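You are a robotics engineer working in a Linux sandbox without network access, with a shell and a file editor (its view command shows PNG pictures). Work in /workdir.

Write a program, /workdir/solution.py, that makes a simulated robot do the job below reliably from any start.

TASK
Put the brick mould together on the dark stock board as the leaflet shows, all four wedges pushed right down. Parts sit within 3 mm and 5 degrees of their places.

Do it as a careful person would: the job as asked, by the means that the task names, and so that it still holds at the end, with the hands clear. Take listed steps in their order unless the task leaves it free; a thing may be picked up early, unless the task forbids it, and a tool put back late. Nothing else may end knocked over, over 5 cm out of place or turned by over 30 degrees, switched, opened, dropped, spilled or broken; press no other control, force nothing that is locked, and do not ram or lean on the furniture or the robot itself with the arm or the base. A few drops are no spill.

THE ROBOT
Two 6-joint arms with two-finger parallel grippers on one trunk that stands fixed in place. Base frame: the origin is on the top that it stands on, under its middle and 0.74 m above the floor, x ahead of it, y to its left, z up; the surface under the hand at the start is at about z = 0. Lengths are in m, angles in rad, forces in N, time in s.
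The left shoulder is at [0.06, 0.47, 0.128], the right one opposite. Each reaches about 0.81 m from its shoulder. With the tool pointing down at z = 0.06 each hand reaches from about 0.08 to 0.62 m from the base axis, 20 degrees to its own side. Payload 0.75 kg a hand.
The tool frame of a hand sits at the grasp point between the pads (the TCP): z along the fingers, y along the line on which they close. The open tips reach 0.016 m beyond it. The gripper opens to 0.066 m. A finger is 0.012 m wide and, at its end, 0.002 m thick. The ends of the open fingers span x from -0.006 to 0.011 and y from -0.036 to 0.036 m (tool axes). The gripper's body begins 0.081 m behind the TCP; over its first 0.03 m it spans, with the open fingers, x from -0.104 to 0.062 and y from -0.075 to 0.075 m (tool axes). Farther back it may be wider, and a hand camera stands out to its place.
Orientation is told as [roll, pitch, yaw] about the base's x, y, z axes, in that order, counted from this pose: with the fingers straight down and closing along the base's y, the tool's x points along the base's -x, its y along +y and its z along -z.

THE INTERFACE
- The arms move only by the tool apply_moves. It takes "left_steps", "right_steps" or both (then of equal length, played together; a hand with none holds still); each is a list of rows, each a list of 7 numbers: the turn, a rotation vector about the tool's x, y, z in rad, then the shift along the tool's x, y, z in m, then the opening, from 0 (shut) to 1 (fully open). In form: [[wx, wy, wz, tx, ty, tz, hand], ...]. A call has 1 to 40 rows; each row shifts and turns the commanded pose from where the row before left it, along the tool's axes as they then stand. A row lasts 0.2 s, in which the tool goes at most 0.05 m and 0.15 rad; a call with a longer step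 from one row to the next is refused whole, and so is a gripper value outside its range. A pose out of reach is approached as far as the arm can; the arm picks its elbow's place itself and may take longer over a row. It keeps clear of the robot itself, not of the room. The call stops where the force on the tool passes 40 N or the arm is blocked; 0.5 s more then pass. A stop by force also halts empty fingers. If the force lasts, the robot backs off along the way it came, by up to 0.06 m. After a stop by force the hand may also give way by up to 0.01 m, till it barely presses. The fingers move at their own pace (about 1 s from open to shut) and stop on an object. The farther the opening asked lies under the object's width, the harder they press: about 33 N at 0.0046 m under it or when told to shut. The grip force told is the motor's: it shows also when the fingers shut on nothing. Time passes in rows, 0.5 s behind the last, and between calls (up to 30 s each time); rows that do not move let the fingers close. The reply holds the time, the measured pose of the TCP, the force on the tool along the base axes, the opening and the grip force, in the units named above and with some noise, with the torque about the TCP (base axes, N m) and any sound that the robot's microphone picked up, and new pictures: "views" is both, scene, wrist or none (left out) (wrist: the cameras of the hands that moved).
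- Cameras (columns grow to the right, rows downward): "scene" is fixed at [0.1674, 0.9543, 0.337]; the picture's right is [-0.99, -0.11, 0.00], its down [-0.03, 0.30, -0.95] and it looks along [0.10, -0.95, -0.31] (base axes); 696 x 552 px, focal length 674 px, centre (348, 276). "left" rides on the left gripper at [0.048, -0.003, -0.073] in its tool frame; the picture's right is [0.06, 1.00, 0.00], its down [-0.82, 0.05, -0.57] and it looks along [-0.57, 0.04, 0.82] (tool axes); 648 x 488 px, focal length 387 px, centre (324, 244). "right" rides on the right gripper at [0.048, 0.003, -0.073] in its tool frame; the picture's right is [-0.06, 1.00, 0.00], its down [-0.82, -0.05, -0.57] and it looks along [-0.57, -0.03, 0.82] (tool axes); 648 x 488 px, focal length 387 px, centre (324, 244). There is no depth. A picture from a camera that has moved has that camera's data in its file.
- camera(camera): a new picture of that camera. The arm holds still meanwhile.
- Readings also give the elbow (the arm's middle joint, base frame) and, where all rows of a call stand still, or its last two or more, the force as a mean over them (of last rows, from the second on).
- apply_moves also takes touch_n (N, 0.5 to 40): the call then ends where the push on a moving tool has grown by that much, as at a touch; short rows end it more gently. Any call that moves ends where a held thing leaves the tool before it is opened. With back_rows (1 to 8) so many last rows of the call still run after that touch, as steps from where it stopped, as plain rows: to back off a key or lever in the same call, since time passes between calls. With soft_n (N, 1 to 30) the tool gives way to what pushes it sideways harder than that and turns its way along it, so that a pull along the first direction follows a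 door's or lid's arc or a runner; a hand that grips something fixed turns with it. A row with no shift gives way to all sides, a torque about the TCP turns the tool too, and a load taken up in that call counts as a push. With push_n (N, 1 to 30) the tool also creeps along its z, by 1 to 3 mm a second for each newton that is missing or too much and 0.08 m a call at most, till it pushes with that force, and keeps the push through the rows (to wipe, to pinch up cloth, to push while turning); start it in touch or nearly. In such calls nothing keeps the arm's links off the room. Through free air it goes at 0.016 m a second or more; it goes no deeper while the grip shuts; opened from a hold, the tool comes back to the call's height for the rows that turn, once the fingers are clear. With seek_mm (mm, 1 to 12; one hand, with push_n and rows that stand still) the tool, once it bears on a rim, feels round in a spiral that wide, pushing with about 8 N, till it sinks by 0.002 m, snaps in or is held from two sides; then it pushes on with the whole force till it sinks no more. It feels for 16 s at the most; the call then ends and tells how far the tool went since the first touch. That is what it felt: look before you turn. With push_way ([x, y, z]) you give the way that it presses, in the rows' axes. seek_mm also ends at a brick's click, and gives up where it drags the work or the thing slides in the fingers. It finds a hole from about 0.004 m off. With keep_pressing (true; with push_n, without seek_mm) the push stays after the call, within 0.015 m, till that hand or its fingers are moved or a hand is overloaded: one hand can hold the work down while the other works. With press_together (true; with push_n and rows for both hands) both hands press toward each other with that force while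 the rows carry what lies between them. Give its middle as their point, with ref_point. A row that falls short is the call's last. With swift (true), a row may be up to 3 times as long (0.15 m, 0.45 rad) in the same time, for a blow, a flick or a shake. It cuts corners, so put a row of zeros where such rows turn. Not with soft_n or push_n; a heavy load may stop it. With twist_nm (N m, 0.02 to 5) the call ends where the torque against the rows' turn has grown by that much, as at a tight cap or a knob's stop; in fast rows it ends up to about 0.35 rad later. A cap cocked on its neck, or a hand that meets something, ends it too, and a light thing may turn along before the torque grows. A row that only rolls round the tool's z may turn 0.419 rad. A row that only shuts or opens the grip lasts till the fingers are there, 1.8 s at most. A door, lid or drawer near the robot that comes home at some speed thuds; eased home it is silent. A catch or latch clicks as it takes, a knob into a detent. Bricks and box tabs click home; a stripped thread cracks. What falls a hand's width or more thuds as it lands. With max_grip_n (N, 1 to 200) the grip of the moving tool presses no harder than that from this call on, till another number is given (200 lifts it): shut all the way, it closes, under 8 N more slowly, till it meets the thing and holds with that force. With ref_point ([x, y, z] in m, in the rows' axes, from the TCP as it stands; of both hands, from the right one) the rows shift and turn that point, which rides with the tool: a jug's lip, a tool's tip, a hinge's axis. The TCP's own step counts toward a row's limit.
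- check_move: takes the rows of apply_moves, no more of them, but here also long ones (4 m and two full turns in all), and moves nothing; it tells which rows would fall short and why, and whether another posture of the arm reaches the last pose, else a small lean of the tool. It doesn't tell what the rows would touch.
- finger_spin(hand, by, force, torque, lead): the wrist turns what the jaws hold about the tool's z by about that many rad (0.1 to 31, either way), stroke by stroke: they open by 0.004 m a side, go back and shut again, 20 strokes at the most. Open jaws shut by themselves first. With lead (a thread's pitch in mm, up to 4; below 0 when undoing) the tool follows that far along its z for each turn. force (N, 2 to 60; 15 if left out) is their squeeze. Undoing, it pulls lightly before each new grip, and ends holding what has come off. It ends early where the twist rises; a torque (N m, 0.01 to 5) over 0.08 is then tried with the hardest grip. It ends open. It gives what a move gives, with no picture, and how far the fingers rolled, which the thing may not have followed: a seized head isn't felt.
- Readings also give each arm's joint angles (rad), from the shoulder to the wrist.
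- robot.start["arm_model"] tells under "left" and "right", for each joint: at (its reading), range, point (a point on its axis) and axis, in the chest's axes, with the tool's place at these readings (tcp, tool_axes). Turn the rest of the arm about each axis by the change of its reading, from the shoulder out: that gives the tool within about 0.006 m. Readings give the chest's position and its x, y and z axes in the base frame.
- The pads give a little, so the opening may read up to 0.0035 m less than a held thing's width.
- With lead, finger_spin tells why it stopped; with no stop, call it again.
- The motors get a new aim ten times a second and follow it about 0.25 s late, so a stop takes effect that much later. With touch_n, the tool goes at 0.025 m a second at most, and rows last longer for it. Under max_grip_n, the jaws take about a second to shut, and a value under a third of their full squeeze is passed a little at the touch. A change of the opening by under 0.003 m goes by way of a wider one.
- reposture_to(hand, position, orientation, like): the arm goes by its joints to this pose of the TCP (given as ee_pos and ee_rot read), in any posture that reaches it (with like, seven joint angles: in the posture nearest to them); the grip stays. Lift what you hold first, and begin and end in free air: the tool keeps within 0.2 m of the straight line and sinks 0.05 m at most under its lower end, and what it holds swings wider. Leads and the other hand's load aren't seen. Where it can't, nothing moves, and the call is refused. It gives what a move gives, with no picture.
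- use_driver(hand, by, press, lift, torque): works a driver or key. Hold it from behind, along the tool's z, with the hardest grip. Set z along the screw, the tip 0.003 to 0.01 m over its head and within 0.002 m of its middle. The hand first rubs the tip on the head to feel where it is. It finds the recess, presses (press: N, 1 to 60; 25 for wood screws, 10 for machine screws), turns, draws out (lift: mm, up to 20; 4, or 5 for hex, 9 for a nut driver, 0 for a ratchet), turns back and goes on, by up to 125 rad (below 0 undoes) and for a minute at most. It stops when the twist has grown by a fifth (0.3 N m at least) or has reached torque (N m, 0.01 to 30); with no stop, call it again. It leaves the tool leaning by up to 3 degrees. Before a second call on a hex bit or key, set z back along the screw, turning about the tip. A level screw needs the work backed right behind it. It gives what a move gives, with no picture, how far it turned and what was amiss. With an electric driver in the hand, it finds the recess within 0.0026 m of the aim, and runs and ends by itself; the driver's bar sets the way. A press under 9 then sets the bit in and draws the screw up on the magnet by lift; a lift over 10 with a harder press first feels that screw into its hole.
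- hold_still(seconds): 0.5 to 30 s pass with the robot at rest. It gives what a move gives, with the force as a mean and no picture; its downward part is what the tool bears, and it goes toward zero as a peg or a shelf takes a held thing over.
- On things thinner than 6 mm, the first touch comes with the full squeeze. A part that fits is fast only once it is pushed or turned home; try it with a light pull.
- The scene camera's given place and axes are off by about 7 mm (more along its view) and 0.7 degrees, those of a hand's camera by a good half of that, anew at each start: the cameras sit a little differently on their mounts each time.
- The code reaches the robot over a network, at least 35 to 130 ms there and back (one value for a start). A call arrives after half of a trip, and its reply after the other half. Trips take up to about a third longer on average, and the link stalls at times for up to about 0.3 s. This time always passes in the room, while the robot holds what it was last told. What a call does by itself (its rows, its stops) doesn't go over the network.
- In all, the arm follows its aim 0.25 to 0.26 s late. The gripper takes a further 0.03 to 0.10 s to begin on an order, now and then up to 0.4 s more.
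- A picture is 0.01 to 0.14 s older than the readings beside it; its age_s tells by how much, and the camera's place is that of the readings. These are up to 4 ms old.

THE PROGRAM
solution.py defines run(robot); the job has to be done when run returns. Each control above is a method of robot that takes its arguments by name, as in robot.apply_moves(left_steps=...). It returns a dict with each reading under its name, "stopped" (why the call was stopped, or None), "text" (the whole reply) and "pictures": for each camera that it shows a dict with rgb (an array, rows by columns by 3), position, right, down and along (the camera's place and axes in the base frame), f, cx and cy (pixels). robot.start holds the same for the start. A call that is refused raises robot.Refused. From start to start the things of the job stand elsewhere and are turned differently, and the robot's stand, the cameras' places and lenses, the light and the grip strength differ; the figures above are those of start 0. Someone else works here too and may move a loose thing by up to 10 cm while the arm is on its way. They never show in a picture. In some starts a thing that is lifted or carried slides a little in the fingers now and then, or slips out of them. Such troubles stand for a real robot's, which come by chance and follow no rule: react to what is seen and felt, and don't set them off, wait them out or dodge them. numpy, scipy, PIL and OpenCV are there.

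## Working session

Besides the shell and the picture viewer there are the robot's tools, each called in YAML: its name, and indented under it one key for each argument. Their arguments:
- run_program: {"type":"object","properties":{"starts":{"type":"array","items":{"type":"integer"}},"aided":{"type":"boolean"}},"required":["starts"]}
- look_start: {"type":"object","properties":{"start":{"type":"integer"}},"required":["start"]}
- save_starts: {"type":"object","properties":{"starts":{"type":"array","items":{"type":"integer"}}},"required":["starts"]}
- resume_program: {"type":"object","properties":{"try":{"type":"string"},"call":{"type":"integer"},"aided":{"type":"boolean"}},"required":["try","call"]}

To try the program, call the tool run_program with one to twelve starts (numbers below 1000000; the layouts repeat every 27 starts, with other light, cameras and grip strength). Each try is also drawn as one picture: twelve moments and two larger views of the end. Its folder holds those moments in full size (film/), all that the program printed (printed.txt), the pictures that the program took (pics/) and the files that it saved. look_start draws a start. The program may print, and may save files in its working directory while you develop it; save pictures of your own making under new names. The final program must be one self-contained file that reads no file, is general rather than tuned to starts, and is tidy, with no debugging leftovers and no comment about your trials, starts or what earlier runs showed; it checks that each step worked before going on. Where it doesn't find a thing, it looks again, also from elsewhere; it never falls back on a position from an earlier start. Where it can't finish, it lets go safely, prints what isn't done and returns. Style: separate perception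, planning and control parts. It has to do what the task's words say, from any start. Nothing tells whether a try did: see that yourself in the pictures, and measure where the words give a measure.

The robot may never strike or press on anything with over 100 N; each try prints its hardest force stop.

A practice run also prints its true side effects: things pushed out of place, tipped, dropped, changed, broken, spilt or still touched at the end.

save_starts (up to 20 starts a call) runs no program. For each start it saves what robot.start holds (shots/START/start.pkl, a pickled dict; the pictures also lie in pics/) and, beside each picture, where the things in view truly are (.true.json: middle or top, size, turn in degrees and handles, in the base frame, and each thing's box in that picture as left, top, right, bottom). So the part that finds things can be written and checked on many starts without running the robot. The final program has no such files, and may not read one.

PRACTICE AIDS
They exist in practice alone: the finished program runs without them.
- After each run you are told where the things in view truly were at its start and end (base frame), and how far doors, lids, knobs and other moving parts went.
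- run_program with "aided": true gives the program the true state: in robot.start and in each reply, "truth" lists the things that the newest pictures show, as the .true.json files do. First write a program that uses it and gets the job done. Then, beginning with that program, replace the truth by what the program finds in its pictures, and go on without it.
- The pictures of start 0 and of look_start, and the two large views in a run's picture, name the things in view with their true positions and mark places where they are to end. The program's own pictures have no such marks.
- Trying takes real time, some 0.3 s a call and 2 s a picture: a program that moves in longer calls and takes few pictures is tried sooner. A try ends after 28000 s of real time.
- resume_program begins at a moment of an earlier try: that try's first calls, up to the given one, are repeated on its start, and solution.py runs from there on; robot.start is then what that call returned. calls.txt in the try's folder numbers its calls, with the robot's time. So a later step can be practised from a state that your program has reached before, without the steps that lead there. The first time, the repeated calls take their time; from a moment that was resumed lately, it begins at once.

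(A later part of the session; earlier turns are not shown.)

```bash
cd /workdir && wc -l src/*.py && cat src/m0_geometry.py src/m1a_solids.py src/m1b_parts.py
```

```text
   98 src/m0_geometry.py
  153 src/m1a_solids.py
   22 src/m1b_parts.py
   48 src/m2a_linkage.py
   30 src/m2b_hand.py
   39 src/m3a_calibration.py
  232 src/m3b_view.py
  109 src/m3c_fit.py
  144 src/m3d_find.py
  120 src/m3e_scene.py
  163 src/m4_plan.py
  146 src/m5_control.py
  176 src/m6_job.py
 1480 total
"""Puts the brick mould together on its stock board.

The order is the leaflet's: frog block, sides, ends, yokes, wedges. Every pose is measured by
fitting solid models to the edges in the hand cameras' pictures; the board, which is bolted down,
also serves to calibrate the arms. The file has five parts: geometry, perception, planning,
control, and the job itself. Lengths are in metres unless a name or comment says millimetres.
"""
import collections
import functools
import itertools

import cv2
import numpy as np
from scipy.optimize import linear_sum_assignment
from scipy.spatial import ConvexHull, cKDTree
from scipy.spatial.transform import Rotation

# ======================================================================================
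# Geometry: poses, solids, the parts and their places, the arms' linkage
# ======================================================================================

MM = 1e-3
UP = np.array([0.0, 0.0, 1.0])
FINGERS_DOWN = np.diag([-1.0, 1.0, -1.0])
HANDS = ("left", "right")


def rotation(vector):
    return cv2.Rodrigues(np.asarray(vector, float))[0]


def rotation_vector(matrix):
    return Rotation.from_matrix(matrix).as_rotvec()


def pose(position=(0, 0, 0), axes=None):
    """A 4x4 pose."""
    out = np.eye(4)
    out[:3, 3] = position
    if axes is not None:
        out[:3, :3] = axes
    return out


def flat_pose(x, y, z, yaw):
    return pose((x, y, z), rotation((0, 0, yaw)))


def inverse(frame):
    return pose(-frame[:3, :3].T @ frame[:3, 3], frame[:3, :3].T)


def moved(frame, points):
    return points @ frame[:3, :3].T + frame[:3, 3]


def nudged(frame, step):
    """The frame shifted by step[:3] and turned by step[3:], both in its own axes."""
    return frame @ pose(step[:3], rotation(step[3:]))


def difference(frame, other):
    """The step that nudges frame onto other."""
    step = inverse(frame) @ other
    return np.r_[step[:3, 3], rotation_vector(step[:3, :3])]


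def shifted(frame, shift):
    return pose(frame[:3, 3] + shift, frame[:3, :3])


def raised(frame, height):
    return shifted(frame, UP * height)


def yaw_of(frame):
    return np.arctan2(frame[1, 0], frame[0, 0])


def tilt_of(frame):
    return np.arccos(np.clip(frame[2, 2], -1, 1))


def wrapped(angle, period=2 * np.pi):
    return (angle + period / 2) % period - period / 2


def blend(first, last, share):
    """The pose that lies this share of the way along the straight line from first to last."""
    turn = rotation_vector(first[:3, :3].T @ last[:3, :3])
    return pose(first[:3, 3] + share * (last[:3, 3] - first[:3, 3]),
                first[:3, :3] @ rotation(share * turn))


def tool_pose(position, roll=0.0, pitch=0.0, yaw=0.0):
    return pose(position, Rotation.from_euler("xyz", (roll, pitch, yaw)).as_matrix() @ FINGERS_DOWN)


TABLE, WOOD, GREY, RED, BLUE, YELLOW, VAGUE = range(7)


class Shape:
    """A body of convex solids, each given as (corners in millimetres, colour).

    A VAGUE solid hides and obstructs like any other, but its edges are not looked for.
    """

    def __init__(self, solids):
        self.colours = np.array([colour for _, colour in solids])
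        self.corners = np.vstack([corners for corners, _ in solids]) * MM
        self.low, self.high = self.corners.min(0), self.corners.max(0)
        hulls = [self._hull(corners * MM) for corners, _ in solids]
        self.planes = np.tile([0.0, 0.0, 0.0, -1.0], (len(hulls), max(len(p) for p, _ in hulls), 1))
        samples = []
        for solid, (planes, edges) in enumerate(hulls):
            self.planes[solid, :len(planes)] = planes
            for first, last, faces in edges:
                length = np.linalg.norm(last - first)
                if length > 2.5 * MM:
                    count = max(1, round(min(length / (2 * MM), 10 + length / (4 * MM))))
                    samples += [np.r_[first + (last - first) * (k + 0.5) / count,
                                      (last - first) / length, length / count, solid, faces]
                                for k in range(count)]
        samples = np.array(samples)
        self.edge_points, self.edge_ways = samples[:, :3], samples[:, 3:6]
        self.edge_steps, self.edge_owners = samples[:, 6], samples[:, 7:].astype(int)
        self.outline = spread_out(np.vstack([self.corners, self.edge_points]), 12 * MM)

    @staticmethod
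    def _hull(corners):
        planes = []
        for plane in ConvexHull(corners).equations:
            if not any(np.abs(plane - known).max() < 1e-6 for known in planes):
                planes.append(plane)
        planes = np.array(planes)
        on = np.abs(corners @ planes[:, :3].T + planes[:, 3]) < 1e-7
        edges = []
        for a, b in itertools.combinations(range(len(planes)), 2):
            shared = corners[on[:, a] & on[:, b]]
            if len(shared) >= 2:
                along = shared @ np.cross(planes[a, :3], planes[b, :3])
                edges.append((shared[along.argmin()], shared[along.argmax()], (a, b)))
        return planes, edges

    def cast(self, origin, rays):
        """For each ray, how far along it the body is first met, on which solid and which face."""
        depth = np.full(len(rays), np.inf)
        solid, face = np.zeros((2, len(rays)), int)
        with np.errstate(all="ignore"):
            a, b = (self.low - origin) / rays, (self.high - origin) / rays
            near = np.nonzero(np.maximum(np.minimum(a, b).max(1), 0) <= np.maximum(a, b).min(1))[0]
            if len(near):
                slope = np.tensordot(rays[near], self.planes[..., :3], (1, 2))
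                reach = -(self.planes[..., :3] @ origin + self.planes[..., 3]) / slope
                entries = np.where(slope < 0, reach, -np.inf)
                entry = entries.max(2)
                entry[(entry > np.where(slope >= 0, reach, np.inf).min(2)) | (entry <= 0)] = np.inf
                first, rows = entry.argmin(1), np.arange(len(near))
                depth[near], solid[near] = entry[rows, first], first
                face[near] = entries[rows, first].argmax(1)
        return depth, solid, face

    def solid_distances(self, points):
        """A lower bound of each point's distance from each solid; negative inside."""
        return (np.tensordot(points, self.planes[..., :3], (1, 2)) + self.planes[..., 3]).max(2)

    def distance(self, points, far=0.06):
        """The least distance of the points from the body, at most far."""
        near = points[np.maximum(self.low - points, points - self.high).max(1) < far]
        return min(far, self.solid_distances(near).min()) if len(near) else far


def spread_out(points, spacing):
    """A subset of the points, earlier ones first, no two of them closer than the spacing."""
    kept = []
    while len(points):
        kept.append(points[0])
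        points = points[np.linalg.norm(points - points[0], axis=1) > spacing]
    return np.array(kept)


def loft(*levels):
    """The corners of rectangles (z, x, y); x and y are each a range or a half width."""
    def ends(extent):
        return extent if isinstance(extent, tuple) else (-extent, extent)
    return np.array([(a, b, z) for z, x, y in levels for a in ends(x) for b in ends(y)], float)


def box(x, y, z):
    return loft((z[0], x, y), (z[1], x, y))


def prism(sides, centre, *rings):
    angles = np.arange(sides) * 2 * np.pi / sides
    return np.array([(centre[0] + radius * np.cos(a), centre[1] + radius * np.sin(a), z)
                     for z, radius in rings for a in angles])


def mirrored(corners, colour, xs=(1, -1), ys=(1,)):
    return [(corners * [x, y, 1], colour) for x in xs for y in ys]


def board_solids():
    cleat = loft((19.8, (73.3, 84), (60, 120)), (27.5, (73.3, 84), (60, 120)),
                 (30.5, (75.5, 84), (60, 120)))
    stop = loft((19.8, (51.5, 75.5), (176, 186)), (27.5, (51.5, 75.5), (176, 186)),
                (30.5, (51.5, 75.5), (178.1, 186)))
    return [(box(99.4, 189.4, (0, 19.8)), WOOD),
            (loft((19.8, 54, 114), (29.5, 54, 114), (31.5, 52.8, 112.8)), GREY),
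            *mirrored(cleat, WOOD, ys=(1, -1)), *mirrored(stop, WOOD, ys=(1, -1)),
            *mirrored(prism(6, (90.2, 30), (19.8, 5.75), (24.5, 5.75)), GREY, ys=(1, -1)),
            *mirrored(prism(6, (0, 50), (31.5, 4), (42, 2.5)), VAGUE, xs=(1,), ys=(1, -1))]


def side_solids():
    """The grooves are in the face towards +y."""
    solids = [*mirrored(box((146, 175), 9, (0, 77)), WOOD),
              *mirrored(box((171.2, 175), 9, (77, 82)), WOOD)]
    for z, flare, colour in (((0, 80.5), 0, WOOD), ((80.5, 82), 1.15, GREY)):
        solids += [(box(146, (-9, 3.05), z), colour),
                   (loft((z[0], 114.6, (3.05, 9)), (z[1], 114.6 - flare, (3.05, 9))), colour),
                   *mirrored(loft((z[0], (131.6, 146), (3.05, 9)),
                                  (z[1], (131.6 + flare, 146), (3.05, 9))), colour)]
    return solids


def yoke_solids():
    plate = (31.1, 36.4)
    return [(box(73.5, 11.5, plate), BLUE), (box(40, 11.5, (36.4, 43)), BLUE),
            *mirrored(box((73.5, 85.6), (6.3, 11.5), plate), BLUE, ys=(1, -1)),
            *mirrored(box((85.6, 91.5), 11.5, plate), BLUE),
            *mirrored(box((86, 91.5), 11.5, (0, 31.1)), BLUE)]


SHAPES = {
    "board": Shape(board_solids()),
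    "frog": Shape([(loft((0, 80, 26), (11, 80, 26), (20, 70, 16)), RED),
                   *mirrored(box((40.8, 59.2), 9.2, (19, 20.05)), YELLOW)]),
    "side": Shape(side_solids()),
    "end": Shape([(loft((0, 58, 6.5), (2, 60, 8), (80.65, 60, 8)), WOOD),
                  (box(60, 8, (80.65, 82)), GREY)]),
    "yoke": Shape(yoke_solids()),
    "wedge": Shape([(loft((42.2, 10, 10), (60, 10, 10), (62, 8.2, 8.2)), YELLOW),
                    (loft((0, 2.8, 2.8), (25, 5.6, 5.6), (42.2, 5.85, 5.85)), WOOD)]),
    "holder": Shape([(box(49.5, 22, (0, 48)), WOOD)]),
    "leaflet": Shape([(loft((0, 96, 210), (264, (42, 44), 210)), GREY)]),
    "foot": Shape([(prism(8, (0, 0), (0, 108), (22, 108)), VAGUE),
                   (prism(8, (0, 0), (22, 82), (170, 82)), VAGUE)]),
    "pole": Shape([(prism(8, (0, 0), (0, 62), (70, 62)), VAGUE),
                   (loft((70, 32, 32), (600, (-150, -90), 32)), VAGUE)]),
}
Part = collections.namedtuple("Part", "count width opening grip_height entry symmetry")

# In the leaflet's order. The entry is how far above its seat a part first meets what guides it.
PARTS = {
    "frog": Part(1, 52 * MM, 66 * MM, 7.5 * MM, 11 * MM, 2),
    "side": Part(2, 18 * MM, 36 * MM, 64 * MM, 12 * MM, 1),
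    "end": Part(2, 16 * MM, 34 * MM, 65 * MM, 82 * MM, 2),
    "yoke": Part(2, 23 * MM, 40 * MM, 37.5 * MM, 5 * MM, 2),
    "wedge": Part(4, 20 * MM, 38 * MM, 51.5 * MM, 42 * MM, 4),
}


def design_places(kind):
    """The places of all the parts of a kind, in the board's frame."""
    places = {"frog": [(0, 0, 31.5, 90)],
              "side": [(63.7 * x, 0, 19.8, 90 * x) for x in (1, -1)],
              "end": [(0, 123.1 * y, 19.8, 0) for y in (1, -1)],
              "yoke": [(0, 158.6 * y, 65.7, 0) for y in (1, -1)],
              "wedge": [(79.5 * x, 158.6 * y, 59.9, 0) for y in (1, -1) for x in (1, -1)]}
    return [flat_pose(x * MM, y * MM, z * MM, np.radians(yaw)) for x, y, z, yaw in places[kind]]
```

```bash
cd /workdir && cat src/m2a_linkage.py src/m2b_hand.py src/m3a_calibration.py src/m3b_view.py
```

```text
class Linkage:
    """One arm's joints: waist, shoulder, elbow, forearm roll, wrist bend, tool roll."""

    LOW = np.array([-2.9, -1.5, 0.22, -1.6, 0.3, -3.0])
    HIGH = np.array([2.9, 1.36, 2.6, 1.6, 2.17, 3.0])

    def __init__(self, model, chest):
        points = np.array(model["point"]) + chest
        self.shoulder = points[1]
        self.upper = np.linalg.norm(points[3] - points[1])
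        self.fore = np.linalg.norm(points[5] - points[3])
        self.hand = np.linalg.norm(np.array(model["tcp"]) + chest - points[5])

    def chain(self, q):
        """The tool's pose, the elbow's place and the wrist's place."""
        arm = rotation((0, 0, q[0])) @ rotation((0, q[1], 0))
        elbow = self.shoulder + arm[:, 2] * self.upper
        arm = arm @ rotation((0, q[2], 0))
        wrist = elbow + arm[:, 2] * self.fore
        axes = arm @ rotation((0, 0, q[3])) @ rotation((0, q[4], 0)) @ rotation((0, 0, q[5]))
        return pose(wrist + axes[:, 2] * self.hand, axes), elbow, wrist

    def tool(self, q):
        return self.chain(q)[0]

    def joints(self, tool):
        """The elbow-up posture for a tool pose; a stretched arm where that is out of reach."""
        span = tool[:3, 3] - tool[:3, 2] * self.hand - self.shoulder
        cosine = (span @ span - self.upper ** 2 - self.fore ** 2) / (2 * self.upper * self.fore)
        elbow = np.arccos(np.clip(cosine, -1, 1))
        waist = np.arctan2(span[1], span[0])
        shoulder = (np.arctan2(np.hypot(span[0], span[1]), span[2])
                    - np.arctan2(self.fore * np.sin(elbow), self.upper + self.fore * np.cos(elbow)))
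        rest = rotation((0, -shoulder - elbow, 0)) @ rotation((0, 0, -waist)) @ tool[:3, :3]
        return np.array([waist, shoulder, elbow, np.arctan2(rest[1, 2], rest[0, 2]),
                         np.arccos(np.clip(rest[2, 2], -1, 1)), np.arctan2(rest[2, 1], -rest[2, 0])])

    def slack(self, q):
        """How far the posture is from the nearest joint limit; below zero it is beyond one."""
        outwards = self.upper * np.sin(q[1]) + self.fore * np.sin(q[1] + q[2])
        return min((q - self.LOW).min(), (self.HIGH - q).min(), 5 * (outwards - 0.11))

    def bones(self, q):
        """Points along the upper arm and the forearm."""
        _, elbow, wrist = self.chain(q)
        return np.vstack([np.linspace(self.shoulder, elbow, 7)[2:], np.linspace(elbow, wrist, 7)[1:]])


FULL_GAP = 66 * MM
PAD = np.array([2.9, 0, 12.5]) * MM

# One finger in the tool's axes, in millimetres, with y counted outwards from its pad.
FINGER_TIP = [(-2.0, 0, 16.4), (7.74, 0.12, 16.7), (7.6, 1.73, 17.4)]
FINGER_OUTLINE = [(FINGER_TIP[0], (-22.55, 5.76, -40), np.linspace(0.04, 0.98, 30)),
                  (FINGER_TIP[1], FINGER_TIP[0], np.linspace(0.15, 0.85, 8)),
                  ((14.24, 15.55, -15), FINGER_TIP[2], np.linspace(0.25, 0.96, 20)),
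                  (FINGER_TIP[2], FINGER_TIP[1], np.array([0.4, 0.6]))]
FINGER_HULLS = [[*FINGER_TIP, (18.3, 24.1, -35), (-33.5, 8.8, -70), (0, 45, -60)],
                [(21.5, 5, -39.5), (21.5, 26, -38.5), (15, 38, -41), (-33.5, 8.8, -70), (0, 45, -60)]]
FINGER_CARRIAGE = [(28, 19, -38.5), (28, 80, -38.5), (-33, 19, -70), (-33, 80, -70)]
BODY_HULLS = [loft((-81, (-104, 62), 75), (-111, (-130, 65), 75), (-200, (-130, 65), 75)),
              box((30, 75), 25, (-100, -60))]


def on_fingers(corners, gap):
    """Points of one finger, in the tool's axes on each of the two."""
    points = np.array(corners) * MM + (0, gap / 2, 0)
    return [points, points * (1, -1, 1)]


def finger_hulls(gap):
    return [points for corners in FINGER_HULLS for points in on_fingers(corners, gap)]


@functools.cache
def hand_shape(gap_mm):
    return Shape([(corners, VAGUE) for corners in
                  [points / MM for points in finger_hulls(gap_mm * MM)] + BODY_HULLS])
# ======================================================================================
# Perception: calibration, pictures, fitting solids to edges, finding things
# ======================================================================================


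class Calibration:
    """Where a hand and its camera truly are in the posture that the motors report.

    The values are a shift and a turn of the arm's foot, an offset for each joint and a scale of the
    focal length. The slop is what the newest picture showed of the tool's pose beyond them.
    """

    SPREAD = np.r_[[4 * MM] * 3, [0.012] * 3, [0.03] * 6, 0.003]

    def __init__(self, linkage, mount):
        self.linkage, self.mount = linkage, mount
        self.values = np.zeros(len(self.SPREAD))
        self.slop = np.zeros(6)
        self.colour_cast = np.zeros(2, np.float32)

    def _foot(self, values):
        shoulder = pose(self.linkage.shoulder)
        return nudged(shoulder, values[:6]) @ inverse(shoulder)

    def model(self, q, values):
        return self._foot(values) @ self.linkage.tool(q + values[6:12])

    def slopes(self, q):
        """How the tool moves, in its own axes, with each of the values."""
        tool = self.model(q, self.values)
        return np.array([difference(tool, self.model(q, self.values + change)) / 1e-5
                         for change in np.eye(len(self.values)) * 1e-5]).T

    def tool(self, q):
        return nudged(self.model(q, self.values), self.slop)

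    def joints(self, tool):
        bare = inverse(self._foot(self.values)) @ tool @ inverse(nudged(np.eye(4), self.slop))
        return self.linkage.joints(bare) - self.values[6:12]
CHROMA = np.float32([(-0.22, -0.22), (0.3, -0.5), (0, -0.02), (0.95, -0.3), (-0.5, 0.42), (0.17, -1.5)])
CHROMA_SPREAD = np.float32([(0.09, 0.09), (0.11, 0.2), (0.08, 0.1), (0.25, 0.25), (0.2, 0.2), (0.14, 0.38)])


def chroma(rgb):
    logs = np.log(np.asarray(rgb, np.float32) + 6)
    return logs[..., ::2] - logs[..., 1:2]


def colour_shares(chromas):
    """How likely each pixel is to show each of the colours TABLE to YELLOW."""
    misses = [((chromas[..., 0] - mean[0]) / spread[0]) ** 2 + ((chromas[..., 1] - mean[1]) / spread[1]) ** 2
              for mean, spread in zip(CHROMA, CHROMA_SPREAD)]
    odds = np.exp(0.5 * (np.min(misses, axis=0) - misses))
    return odds / odds.sum(0)


def colour_cast(pictures):
    """A camera's tint, told from the green of the table, which fills most of these pictures."""
    chromas = np.vstack([chroma(cv2.blur(picture["rgb"], (5, 5))[::6, ::6]).reshape(-1, 2)
                         for picture in pictures])
    green = CHROMA[TABLE]
    for radius in (0.2, 0.12, 0.08, 0.08):
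        green = chromas[np.linalg.norm(chromas - green, axis=1) < radius].mean(0)
    return green - CHROMA[TABLE]


def across(image, pixels, normals, offsets):
    """The image along a short line across each edge, smoothed along the edge."""
    grid = (pixels[:, None] + offsets[:, None] * normals[:, None]).astype(np.float32)
    along = (normals[:, None, ::-1] * (1, -1)).astype(np.float32)
    return sum(cv2.remap(image, grid + step * along, None, cv2.INTER_LINEAR,
                         borderMode=cv2.BORDER_REPLICATE) for step in (-1.5, -0.5, 0.5, 1.5)) / 4


def peak_offsets(slopes, best, offsets):
    """Where each row of slopes peaks near its best column, to a fraction of a column."""
    a, b, c = (slopes[np.arange(len(best)), best + k] for k in (-1, 0, 1))
    part = np.clip(0.5 * (a - c) / np.minimum(a - 2 * b + c, -1e-6), -0.5, 0.5)
    return offsets[best] + part * (offsets[1] - offsets[0])


def levers(frame, points, gradients):
    """How a measure with these gradients at these points changes as the frame is nudged."""
    local = gradients @ frame[:3, :3]
    return np.hstack([local, np.cross(moved(inverse(frame), points), local)])


def robust_step(slopes, misses, weights, scales, known, spread):
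    """The step that best cancels the misses, discounting wild ones and keeping known + step small."""
    step, prior = np.zeros(len(known)), spread ** -2.0
    for _ in range(5):
        weighted = slopes.T * (weights / (1 + ((misses - slopes @ step) / scales) ** 2) ** 2)
        step = np.linalg.solve(weighted @ slopes + np.diag(prior), weighted @ misses - prior * known)
    return step


class Pinhole:
    def __init__(self, picture, frame):
        self.frame, self.focal = frame, picture["f"]
        self.centre = np.array([picture["cx"], picture["cy"]]) - 0.5

    def project(self, points):
        local = (points - self.frame[:3, 3]) @ self.frame[:3, :3]
        return local[:, :2] / np.maximum(local[:, 2:], 1e-3) * self.focal + self.centre, local[:, 2]

    def rays(self, pixels):
        return np.c_[(pixels - self.centre) / self.focal, np.ones(len(pixels))] @ self.frame[:3, :3].T

    def normals(self, points, ways):
        """Each edge's normal in the picture, and how little it is foreshortened."""
        pixels, depth = self.project(points)
        along = self.project(points + ways * MM)[0] - pixels
        length = np.linalg.norm(along, axis=1) + 1e-9
        return along[:, ::-1] * (-1, 1) / length[:, None], length * depth / (self.focal * MM)

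    def gradients(self, points, normals):
        """By how many pixels each point's picture moves along its normal as the point moves."""
        pixels, depth = self.project(points)
        local = np.c_[normals * self.focal, -(normals * (pixels - self.centre)).sum(1)]
        return local / depth[:, None] @ self.frame[:3, :3].T


def find_mount(pictures, gap, nominal):
    """The camera's true pose on its gripper, from the fingers' outline in the pictures' mean."""
    grey = np.mean([picture["rgb"].mean(2) for picture in pictures], axis=0).astype(np.float32)
    points, ways = [], []
    for first, last, shares in FINGER_OUTLINE:
        for sign, (a, b) in zip((1, -1), on_fingers([first, last], gap)):
            points += [a + share * (b - a) for share in shares]
            ways += [sign * (b - a) / np.linalg.norm(b - a)] * len(shares)
    points, ways, step = np.array(points), np.array(ways), np.zeros(6)
    for reach in (40, 30, 20, 12, 8, 4, 3, 2):
        camera = Pinhole(pictures[0], nudged(nominal, step))
        pixels, normals = camera.project(points)[0], camera.normals(points, ways)[0]
        offsets = np.arange(-reach - 3, reach + 3.1, 0.5)
        lines = across(grey, pixels, normals, offsets)
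        rise = np.roll(lines, -2, 1) - np.roll(lines, 2, 1)
        best = 5 + (rise * (np.roll(lines, 4, 1) < 85))[:, 5:-5].argmax(1)
        seen = (rise[np.arange(len(best)), best] > 12) & (pixels > 4).all(1) & (
            pixels < np.array(grey.shape[::-1]) - 5).all(1)
        scale = max(0.7, reach / 3)
        step += robust_step(-levers(camera.frame, points, camera.gradients(points, normals)),
                            peak_offsets(rise, best, offsets), seen / scale ** 2, scale, step,
                            np.array([3 * MM, 3 * MM, 5 * MM, 0.004, 0.004, 0.004]))
    return nudged(nominal, step)


Shot = collections.namedtuple("Shot", "calibration picture q gap other_arm")


class View(Pinhole):
    """A hand camera's picture, placed by the posture in which it was taken."""

    def __init__(self, shot):
        super().__init__(shot.picture, shot.calibration.mount)
        self.calibration, self.q, self.slop = shot.calibration, shot.q, shot.calibration.slop.copy()
        self.nominal_focal = self.focal
        self.rgb = shot.picture["rgb"].astype(np.float32)
        self.hidden = np.zeros(self.rgb.shape[:2], np.uint8)
        self.hidden[[0, 1, -2, -1]] = self.hidden[:, [0, 1, -2, -1]] = 1
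        self.hidden[int(0.91 * len(self.hidden)):] = 1
        self.hide(finger_hulls(shot.gap) + on_fingers(FINGER_CARRIAGE, shot.gap), 9)
        self.place()
        self.hide(shot.other_arm, 3)

    def place(self):
        values = self.calibration.values
        self.tool = nudged(self.calibration.model(self.q, values), self.slop)
        self.frame = self.tool @ self.calibration.mount
        self.focal = self.nominal_focal * (1 + values[-1])

    def outline(self, points):
        """The convex outline of the points in the picture; empty if they are behind the camera."""
        pixels, depth = self.project(points)
        pixels = np.clip(pixels[depth > 0.002], -2e4, 2e4).astype(np.int32)
        return cv2.convexHull(pixels) if len(pixels) >= 3 else ()

    def hide(self, hulls, rim):
        for outline in filter(len, map(self.outline, hulls)):
            cv2.fillConvexPoly(self.hidden, outline, 1)
            cv2.polylines(self.hidden, [outline], True, 1, rim)

    def shows(self, pixels):
        height, width = self.hidden.shape
        return self.hidden[np.clip(pixels[..., 1] + 0.5, 0, height - 1).astype(int),
                           np.clip(pixels[..., 0] + 0.5, 0, width - 1).astype(int)] == 0

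    def colours(self, rgb):
        return colour_shares(chroma(rgb) - self.calibration.colour_cast)

    def colour_maps(self):
        """Each colour's share in each pixel, at half size."""
        return self.colours(cv2.resize(self.rgb, None, fx=0.5, fy=0.5, interpolation=cv2.INTER_AREA))

    def cast(self, things, pixels):
        """What each pixel should show: depth, (thing, solid, face), colour and surface normal."""
        rays, eye = self.rays(pixels), self.frame[:3, 3]
        depth = eye[2] / np.maximum(-rays[:, 2], 1e-3) + MM
        owners, colours = np.full((len(rays), 3), -1), np.full(len(rays), TABLE)
        normals = np.tile(UP, (len(rays), 1))
        for index, thing in enumerate(things):
            axes = thing.pose[:3, :3]
            far, solid, face = thing.shape.cast((eye - thing.pose[:3, 3]) @ axes, rays @ axes)
            met = np.nonzero(far < depth)[0]
            depth[met], colours[met] = far[met], thing.shape.colours[solid[met]]
            owners[met] = np.c_[np.full(len(met), index), solid[met], face[met]]
            normals[met] = thing.shape.planes[solid[met], face[met], :3] @ axes.T
        return depth, owners, colours, normals


class Edges:
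    """Points on the edges of the wanted things that a view should show among all the things."""

    def __init__(self, view, things, wanted):
        points, ways, steps, owners = (np.concatenate(part) for part in zip(
            *[self._facing(view, thing, things.index(thing)) for thing in wanted]))
        pixels, depth = view.project(points)
        normals, length = view.normals(points, ways)
        flanks = np.vstack([pixels - 1.3 * normals, pixels + 1.3 * normals])
        far, met, colours, facing = (part.reshape(2, len(points), *part.shape[1:])
                                     for part in view.cast(things, flanks))
        own = (met[..., :2] == owners[:, :2]).all(2) & (met[..., 2:] == owners[:, 2:]).any(2)
        spots = view.frame[:3, 3] + view.rays(flanks).reshape(2, -1, 3) * far[..., None]
        joined = np.abs(((spots - points) * facing).sum(2)) < 0.1 * MM
        seamless = joined.all(0) & ((facing[0] * facing[1]).sum(1) > 0.9) & (colours[0] == colours[1])
        keep = (own.any(0) & (joined | (far > depth - 0.1 * MM)).all(0) & ~seamless
                & (colours != VAGUE).all(0) & (length > 0.25))
        self.view, self.points, self.pixels = view, points[keep], pixels[keep]
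        self.normals, self.depth, self.colours = normals[keep], depth[keep], colours[:, keep]
        self.thing = owners[keep, 0]
        self.lengths = np.clip((length * steps * view.focal / depth)[keep] / 4, 0.3, 3)

    @staticmethod
    def _facing(view, thing, index):
        shape = thing.shape
        points = moved(thing.pose, shape.edge_points)
        pixels, depth = view.project(points)
        eye = moved(inverse(thing.pose), view.frame[:3, 3])
        faces = shape.planes[shape.edge_owners[:, :1], shape.edge_owners[:, 1:]]
        keep = (depth > 0.02) & view.shows(pixels) & (faces @ np.r_[eye, 1] > 0).any(1)
        return (points[keep], shape.edge_ways[keep] @ thing.pose[:3, :3].T, shape.edge_steps[keep],
                np.c_[np.full(keep.sum(), index), shape.edge_owners[keep]])

    def search(self, reach):
        """How far along its normal each edge lies in the picture, and how sure that is."""
        if not len(self.points):
            return np.zeros((2, 0))
        fine = 2 if reach <= 4 else 1
        flank = int(2.5 * fine)
        offsets = np.arange(-reach * fine - flank, reach * fine + flank + 1) / fine
        lines = across(self.view.rgb, self.pixels, self.normals, offsets)
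        change = np.roll(lines, -fine, 1) - np.roll(lines, fine, 1)
        tint = change - change.mean(2, keepdims=True)
        slopes = np.sqrt((change ** 2 + 6 * tint ** 2).sum(2) / (lines.mean(2) + 20))
        shown = self.view.shows(self.pixels[:, None] + offsets[:, None] * self.normals[:, None])
        rows, shares = np.arange(len(lines)), self.view.colours(lines) + 0.03
        before, after = (shares[colour, rows] * shown for colour in self.colours)
        middle = slice(flank, -flank)
        peaks = ((slopes >= np.roll(slopes, 1, 1)) & (slopes > np.roll(slopes, -1, 1)))[:, middle]
        scores = (peaks * np.minimum(slopes[:, middle], 4) * before[:, :-2 * flank] * after[:, 2 * flank:]
                  * np.exp(-0.5 * (offsets[middle] / reach) ** 2))
        sure = np.clip((scores.max(1) - 0.5) / 1.5, 0, 1)
        return peak_offsets(slopes, scores.argmax(1) + flank, offsets), sure

    def trust(self, reach):
        """The wider the search, the sooner are creases, and then wooden outlines, mistaken."""
        crease = self.colours[0] == self.colours[1]
        common = self.colours.max(0) <= WOOD
        return (self.lengths * np.where(crease, 0.5 if reach <= 4 else 0.1, 1)
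                * np.where(common & (reach > 12), 0.1, 1))
```

```bash
cd /workdir && cat src/m3c_fit.py src/m3d_find.py src/m3e_scene.py
```

```text
class Thing:
    def __init__(self, kind, frame, shape=None):
        self.kind, self.shape, self.pose = kind, shape or SHAPES[kind], frame

    @property
    def centre(self):
        return moved(self.pose, (self.shape.low + self.shape.high) / 2)

    @property
    def corners(self):
        return moved(self.pose, self.shape.corners)

    @property
    def outline(self):
        return moved(self.pose, self.shape.outline)

    def distance(self, points, far=0.06):
        return self.shape.distance(moved(inverse(self.pose), points), far)


def spreads(shift, turn):
    """Six spreads from millimetres and degrees, each one number or three."""
    return np.r_[np.broadcast_to(shift, 3) * MM, np.radians(np.broadcast_to(turn, 3))]


STANDING = spreads((15, 15, 0.1), (0.05, 0.05, 15))
TUMBLED = spreads((15, 15, 5), (6, 6, 15))
STEADY_ARM = spreads(0.8, 0.15)


class Unknown:
    """A thing whose pose may differ from the present one by these spreads about a pivot.

    The pivot is the thing's middle with the base's axes or, if the thing is carried by the hand
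    whose view is given, the point between the pads with the tool's axes.
    """

    def __init__(self, thing, spread, carrier=None):
        self.thing, self.spread, self.carrier, self.step = thing, spread, carrier, np.zeros(6)
        self.anchor = pose(PAD if carrier else thing.centre)
        self.offset = inverse(self.pivot) @ thing.pose

    @property
    def pivot(self):
        return nudged(self.carrier.tool @ self.anchor if self.carrier else self.anchor, self.step)

    def place(self):
        self.thing.pose = self.pivot @ self.offset


def fit(views, things, unknowns, reaches, landmarks=(), slop=None, calibrate=False):
    """Moves the unknown things, and the cameras by their slop, till the edges match the pictures.

    The search for each edge narrows through the reaches, in pixels. Landmarks stay where they are.
    """
    calibrations = list(dict.fromkeys(view.calibration for view in views)) if calibrate else []
    blocks = ([(unknown, unknown.step, 0, unknown.spread) for unknown in unknowns]
              + [(view, view.slop, view.slop.copy(), slop) for view in views if slop is not None]
              + [(calibration, calibration.values, 0, calibration.SPREAD) for calibration in calibrations])
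    ends = np.cumsum([len(values) for _, values, _, _ in blocks])
    columns = {owner: slice(end - len(values), end) for (owner, values, _, _), end in zip(blocks, ends)}
    wanted = [unknown.thing for unknown in unknowns] + list(landmarks)
    for reach in reaches:
        rows = [fit_rows(Edges(view, things, wanted), things, unknowns, columns, ends[-1], reach)
                for view in views]
        step = robust_step(*(np.concatenate(part) for part in zip(*rows)),
                           np.concatenate([values - mean for _, values, mean, _ in blocks]),
                           np.concatenate([spread for _, _, _, spread in blocks]))
        for owner, values, _, _ in blocks:
            values += step[columns[owner]]
        for moving in (*views, *unknowns):
            moving.place()


def fit_rows(edges, things, unknowns, columns, width, reach):
    """One view's share of a fit: slopes, misses, weights and the scale of a tolerable miss."""
    view = edges.view
    misses, sure = edges.search(reach)
    gradients = view.gradients(edges.points, edges.normals)
    slopes = np.zeros((len(misses), width))
    by_tool = -levers(view.tool, edges.points, gradients)
    if view in columns:
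        slopes[:, columns[view]] = by_tool
    if view.calibration in columns:
        by_value = by_tool @ view.calibration.slopes(view.q)
        by_value[:, -1] = ((edges.pixels - view.centre) * edges.normals).sum(1)
        slopes[:, columns[view.calibration]] = by_value
    for unknown in unknowns:
        own = edges.thing == things.index(unknown.thing)
        slopes[own, columns[unknown]] = levers(unknown.pivot, edges.points[own], gradients[own])
        if unknown.carrier in columns:
            slopes[own, columns[unknown.carrier]] += levers(
                unknown.carrier.tool, edges.points[own], gradients[own])
    scales = np.maximum(np.hypot(0.7, 0.25 * MM * view.focal / edges.depth), reach / 2.5)
    found = sure > 0
    weights = sure * edges.trust(reach) / scales ** 2
    return slopes[found], misses[found], weights[found], scales[found]


def support(views, things, thing):
    """The share of a thing's edges that the pictures bear out, and how many should be visible."""
    borne = total = 0.0
    for view in views:
        edges = Edges(view, things, [thing])
        misses, sure = edges.search(3)
        near = np.abs(misses) < np.hypot(1.2, 0.5 * MM * view.focal / edges.depth)
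        borne += (np.minimum(2 * sure, 1) * near) @ edges.trust(9)
        total += edges.trust(9).sum()
    return borne / (total + 3), total
CELL = 5 * MM


class Template:
    """Points that show a resting thing's colours from above, and points beside it that do not."""

    def __init__(self, kind, rest, swing, stride=1):
        self.kind, self.rest = kind, rest
        shape, corners = SHAPES[kind], moved(rest, SHAPES[kind].corners)
        reach = np.linalg.norm(corners[:, :2], axis=1).max()
        self.yaws = np.linspace(-swing, swing, int(2 * swing * reach / (1.2 * CELL * stride)) + 1)
        ticks = np.arange(-reach - 4 * CELL * stride, reach + 4 * CELL * stride, CELL * stride)
        spots = np.array([(x, y, 0) for x in ticks - ticks.mean() for y in ticks - ticks.mean()])
        eye = UP * 50
        depth, solid, _ = shape.cast(moved(inverse(rest), eye), (spots - eye) @ rest[:3, :3])
        on = np.isfinite(depth)
        tops = eye + (spots[on] - eye) * depth[on, None]
        colours = np.minimum(shape.colours[solid[on]], YELLOW)
        under = shape.solid_distances(moved(inverse(rest), tops - 13 * MM * UP))
        solid_under = under.min(1) < 0
        self.points = np.vstack([tops - MM * UP, tops[solid_under] - 13 * MM * UP])
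        self.colours = np.r_[colours, np.minimum(shape.colours[under.argmin(1)[solid_under]], YELLOW)]
        gaps, nearest = cKDTree(tops[:, :2]).query(spots[:, :2])
        ring = (gaps > 1.9 * CELL * stride) & (gaps < 3.1 * CELL * stride)
        self.ring = np.c_[spots[ring, :2], tops[nearest[ring], 2] - MM]
        self.ring_colours = colours[nearest[ring]]
        self.core = np.linalg.norm(self.points[:, :2], axis=1) < 1.7 * CELL * stride


class Evidence:
    """For each colour and each cell of a box on the table, how well the views agree on it."""

    def __init__(self, views, low, high, cell=CELL):
        self.low, self.cell, self.values = np.array([*low, 0]), cell, None
        self.size = np.ceil((np.array(high) - self.low) / cell).astype(int) + 1
        points = self.low + np.indices(self.size).reshape(3, -1).T * cell
        self.sightings = {}
        for view in views:
            pixels, depth = view.project(points)
            seen = (depth > 0.04) & view.shows(pixels)
            column, row = ((pixels + 0.5) / 2 * seen[:, None]).astype(np.int32).T
            weights = seen * (0.5 / np.maximum(depth, 0.5)) ** 3
            self.sightings[view] = (row * view.colour_maps.shape[2] + column, weights.astype(np.float32)[:, None])

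    def weigh(self, things):
        """Works out the values, leaving aside the colours that these known things account for."""
        total, count = np.float32(0.3 * np.log(0.1)), np.float32(0.3)
        for view, (pixels, weights) in self.sightings.items():
            shares = view.colour_maps.copy()
            for thing in things:
                outline = view.outline(thing.corners)
                for colour in set(thing.shape.colours) - {VAGUE} if len(outline) else ():
                    cv2.fillConvexPoly(shares[colour], outline // 2, 0)
            logs = np.log(0.04 + 0.71 * shares + 0.25 * (1 - shares[TABLE])).reshape(6, -1).T.copy()
            total, count = total + logs.take(pixels, axis=0) * weights, count + weights
        self.values = np.exp(total / count)
        return self

    def _mean(self, places, points, colours, yaw):
        sample = slice(None, None, len(points) // 150 | 1)
        steps = (points[sample] @ rotation((0, 0, yaw)).T / self.cell).round().astype(int)
        steps[:, 2] = steps[:, 2].clip(0, self.size[2] - 1)
        strides = np.array([self.size[1] * self.size[2], self.size[2], 1]) * 6
        indices = (places @ strides[:2])[:, None] + steps @ strides + colours[sample]
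        return self.values.take(indices, mode="clip").mean(1)

    def candidates(self, template, count):
        """The likeliest poses of a template, each with its score."""
        everywhere = np.indices(self.size[:2]).reshape(2, -1).T
        core = self._mean(everywhere, template.points[template.core], template.colours[template.core], 0)
        places = everywhere[np.argsort(-core)[:1500]]
        scores = np.array([self._mean(places, template.points, template.colours, yaw)
                           - self._mean(places, template.ring, template.ring_colours, yaw)
                           for yaw in template.yaws])
        best, spots, found = scores.max(0), self.low[:2] + places * self.cell, []
        while len(found) < count and best.max() > 0.15:
            k = best.argmax()
            yaw = template.yaws[scores[:, k].argmax()]
            found.append((best[k], flat_pose(*spots[k], 0, yaw) @ template.rest))
            best[np.linalg.norm(spots - spots[k], axis=1) < 0.025] = 0
        return found


UPRIGHT = np.eye(4)
LYING_WEDGE = pose((-0.05, 0, 2.8 * MM), rotation((0, np.pi / 2 - 0.168, 0)))


@functools.cache
def templates(kind):
    if kind in ("board", "leaflet"):
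        return [Template(kind, UPRIGHT, 0.35 * (kind == "leaflet"), stride=2)]
    if kind == "wedge":
        return [Template(kind, UPRIGHT, 0), Template(kind, LYING_WEDGE, np.pi)]
    return [Template(kind, UPRIGHT, np.pi / 2)]


def best_views(views, thing, count):
    """The views that show the most of a thing, the near ones counting for more."""
    def merit(view):
        pixels, depth = view.project(thing.outline)
        return (view.shows(pixels) & (depth > 0.02)).mean() / max(depth.mean(), 0.05)
    return sorted((view for view in views if merit(view) > 0.3), key=merit, reverse=True)[:count]


def settle(views, things, kind, frame):
    """A thing fitted to the pictures from a rough pose, and how well they bear it out."""
    turns = {"side": (0, np.pi), "wedge": (0, np.pi / 4) if tilt_of(frame) < 1 else (0,)}
    results = []
    for turn in turns.get(kind, (0,)):
        thing = Thing(kind, nudged(frame, (0, 0, 0, 0, 0, turn)))
        seeing = best_views(views, thing, 6)
        if seeing:
            fit(seeing, things + [thing], [Unknown(thing, leeway(thing, things))],
                (20, 12, 6, 3) if kind == "leaflet" else (8, 5, 3))
            results.append((support(seeing, things + [thing], thing)[0], thing))
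    return max(results, key=lambda result: result[0], default=(0, None))


def overlaps(thing, things):
    inner = thing.outline + 0.25 * (thing.centre - thing.outline)
    return any((other.shape.solid_distances(moved(inverse(other.pose), inner)).min(1) < 0).mean() > 0.3
               or other.kind == thing.kind and np.linalg.norm(other.centre - thing.centre) < 0.015
               for other in things if (thing.kind, other.kind) != ("wedge", "holder"))


def leeway(thing, things):
    """How a resting thing's pose may be off. Wedges and yokes may lean on their neighbours."""
    leaning = thing.kind in ("wedge", "yoke") and any(
        other.distance(thing.outline) < 3 * MM for other in things if other is not thing)
    return TUMBLED if leaning or tilt_of(thing.pose) > 0.02 else STANDING


def find(views, evidence, things, kind, count, least):
    """Up to so many more things of a kind that the pictures bear out by at least this share."""
    evidence.weigh(things)
    options = [option for template in templates(kind) for option in evidence.candidates(template, count + 3)]
    found = []
    for score, frame in sorted(options, key=lambda option: -option[0]):
        if len(found) < count and not overlaps(Thing(kind, frame), things + found):
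            share, thing = settle(views, things + found, kind, frame)
            if share < 0.6: print(f"   cand {kind} {score:.2f} {share:.2f} {frame[:3, 3].round(3)}")  #DEV
            if share > least and not overlaps(thing, things + found):
                found.append(thing)
    return found
STOCK = {"side": 2, "end": 2, "holder": 2, "yoke": 2, "frog": 1, "wedge": 4}
BOLTED = spreads((30, 30, 0.1), 0.01)
UNTOUCHED = spreads((1.5, 1.5, 0.1), (0.05, 0.05, 1))
GUIDED = spreads((0.7, 0.7, 0.2), (0.5, 0.5, 0.4))
GRIPPED = spreads((3, 0.4, 3), (1.5, 4, 1))
LET_GO = spreads(2.5, 2.5)
MOVED_ARM = spreads(1.5, 0.35)


class Scene:
    """What stands on the table. Placed maps (kind, number of the place) to the part that is there."""

    def __init__(self, shoulders):
        self.fixtures = [Thing("pole", np.eye(4))] + [Thing("foot", pose((x, y, 0))) for x, y, _ in shoulders]
        self.board, self.leaflets, self.loose, self.placed = None, [], [], {}

    @property
    def things(self):
        return self.fixtures + [self.board] * bool(self.board) + self.leaflets + self.movables

    @property
    def movables(self):
        return self.loose + list(self.placed.values())

    def missing(self, kind):
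        return STOCK[kind] - sum(thing.kind == kind for thing in self.movables)

    def free_places(self, kind):
        return [(kind, number) for number in range(PARTS[kind].count) if (kind, number) not in self.placed]

    def design(self, place):
        return self.board.pose @ design_places(place[0])[place[1]]

    def seat(self, place):
        """Where a part has to go, given where the parts that take it have come to lie."""
        kind, number = place
        design = self.design(place)
        if kind == "wedge":
            yoke = self.placed["yoke", number // 2].pose
            hole = min(moved(yoke, np.array([(79.55, 0, 34), (-79.55, 0, 34)]) * MM),
                       key=lambda point: np.linalg.norm(point - design[:3, 3]))
            return flat_pose(*hole[:2], design[2, 3], wrapped(yaw_of(yoke), np.pi))
        if kind in ("end", "yoke"):
            along = moved(inverse(self.board.pose), design[:3, 3])[1]
            far, near = (moved(self.placed["side", k].pose, np.array([sign * along, 0, 0.08]))
                         for k, sign in enumerate((1, -1)))
            return flat_pose(*(far + near)[:2] / 2, design[2, 3], np.arctan2(*(far - near)[1::-1]))
        return design

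    def room(self, points):
        """How far the points keep from the walls that may stand beside and behind the table."""
        x, y = (points[:, :2] - self.board.pose[:2, 3]).T
        return min(0.43 - x.max(), 0.74 - np.abs(y).max())


def find_board(views, scene):
    """Finds the board and calibrates the arms on it. Tells whether both cameras bear it out."""
    evidence = Evidence(views, (0.1, -0.45), (0.6, 0.45, 0.04), 2 * CELL)
    calibrations = list(dict.fromkeys(view.calibration for view in views))
    for _, frame in evidence.weigh([]).candidates(templates("board")[0], 3):
        board = Thing("board", frame)
        for calibration in calibrations:
            calibration.values[:] = 0
        for view in views:
            view.slop[:] = 0
            view.place()
        groups = [best_views([view for view in views if view.calibration is calibration], board, 4)
                  for calibration in calibrations]
        if all(groups):
            fit(sum(groups, []), [board], [Unknown(board, BOLTED)], (40, 30, 20, 14, 8, 5, 3),
                slop=STEADY_ARM, calibrate=True)
            for view in views:
                view.place()
            print("board", board.pose[:2, 3].round(4), [round(support(group, [board], board)[0], 2) for group in groups])  #DEV
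            if all(support(group, [board], board)[0] > 0.5 for group in groups):
                scene.board = board
                return True
    return False


def find_leaflet(views, scene):
    evidence = Evidence(views, (0.42, -0.55), (0.86, 0.55, 0.27), 2 * CELL)
    scene.leaflets = find(views, evidence, scene.fixtures + [scene.board], "leaflet", 1, 0.08) or scene.leaflets


def find_missing(views, scene, low, high, least):
    """Looks for whatever is missing between two corners of the table."""
    if any(map(scene.missing, STOCK)):
        evidence = Evidence(views, low, (*high, 0.085))
        for kind in filter(scene.missing, STOCK):
            scene.loose += find(views, evidence, scene.things, kind, scene.missing(kind), least)


def take_stock(views, scene):
    """Brings the scene and the arms' calibration in line with views of the whole table."""
    find_leaflet(views, scene)
    for least, reaches in ((0.25, (8, 5, 3)), (0.5, (3, 2))):
        scene.loose = [thing for thing in scene.loose
                       if support(best_views(views, thing, 6), scene.things, thing)[0] > least]
        find_missing(views, scene, (-0.02, -0.72), (0.72, 0.72), least)
        unknowns = ([Unknown(thing, leeway(thing, scene.things)) for thing in scene.loose]
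                    + [Unknown(thing, GUIDED) for thing in scene.placed.values()])
        fit(views, scene.things, unknowns + [Unknown(scene.board, BOLTED)] * (not scene.placed), reaches,
            [scene.board] * bool(scene.placed), STEADY_ARM, calibrate=True)


def register(view, scene, slop, reaches, focus, spread, carried=False):
    """Fits one view: the camera to all that it shows, and the thing in focus with more leeway."""
    others = [thing for thing in scene.movables if thing is not focus and best_views([view], thing, 1)]
    unknowns = [Unknown(thing, UNTOUCHED if thing in scene.loose else GUIDED) for thing in others]
    fit([view], scene.things, unknowns + [Unknown(focus, spread, view if carried else None)], reaches,
        [scene.board], slop)
    view.calibration.slop = view.slop
    return support([view], scene.things, focus)[0]


def strays(view, scene):
    """The loose things that ought to be in plain view but are not."""
    shares = {thing: support([view], scene.things, thing) for thing in scene.loose}
    return [thing for thing, (share, count) in shares.items() if count > 20 and share < 0.25]
```

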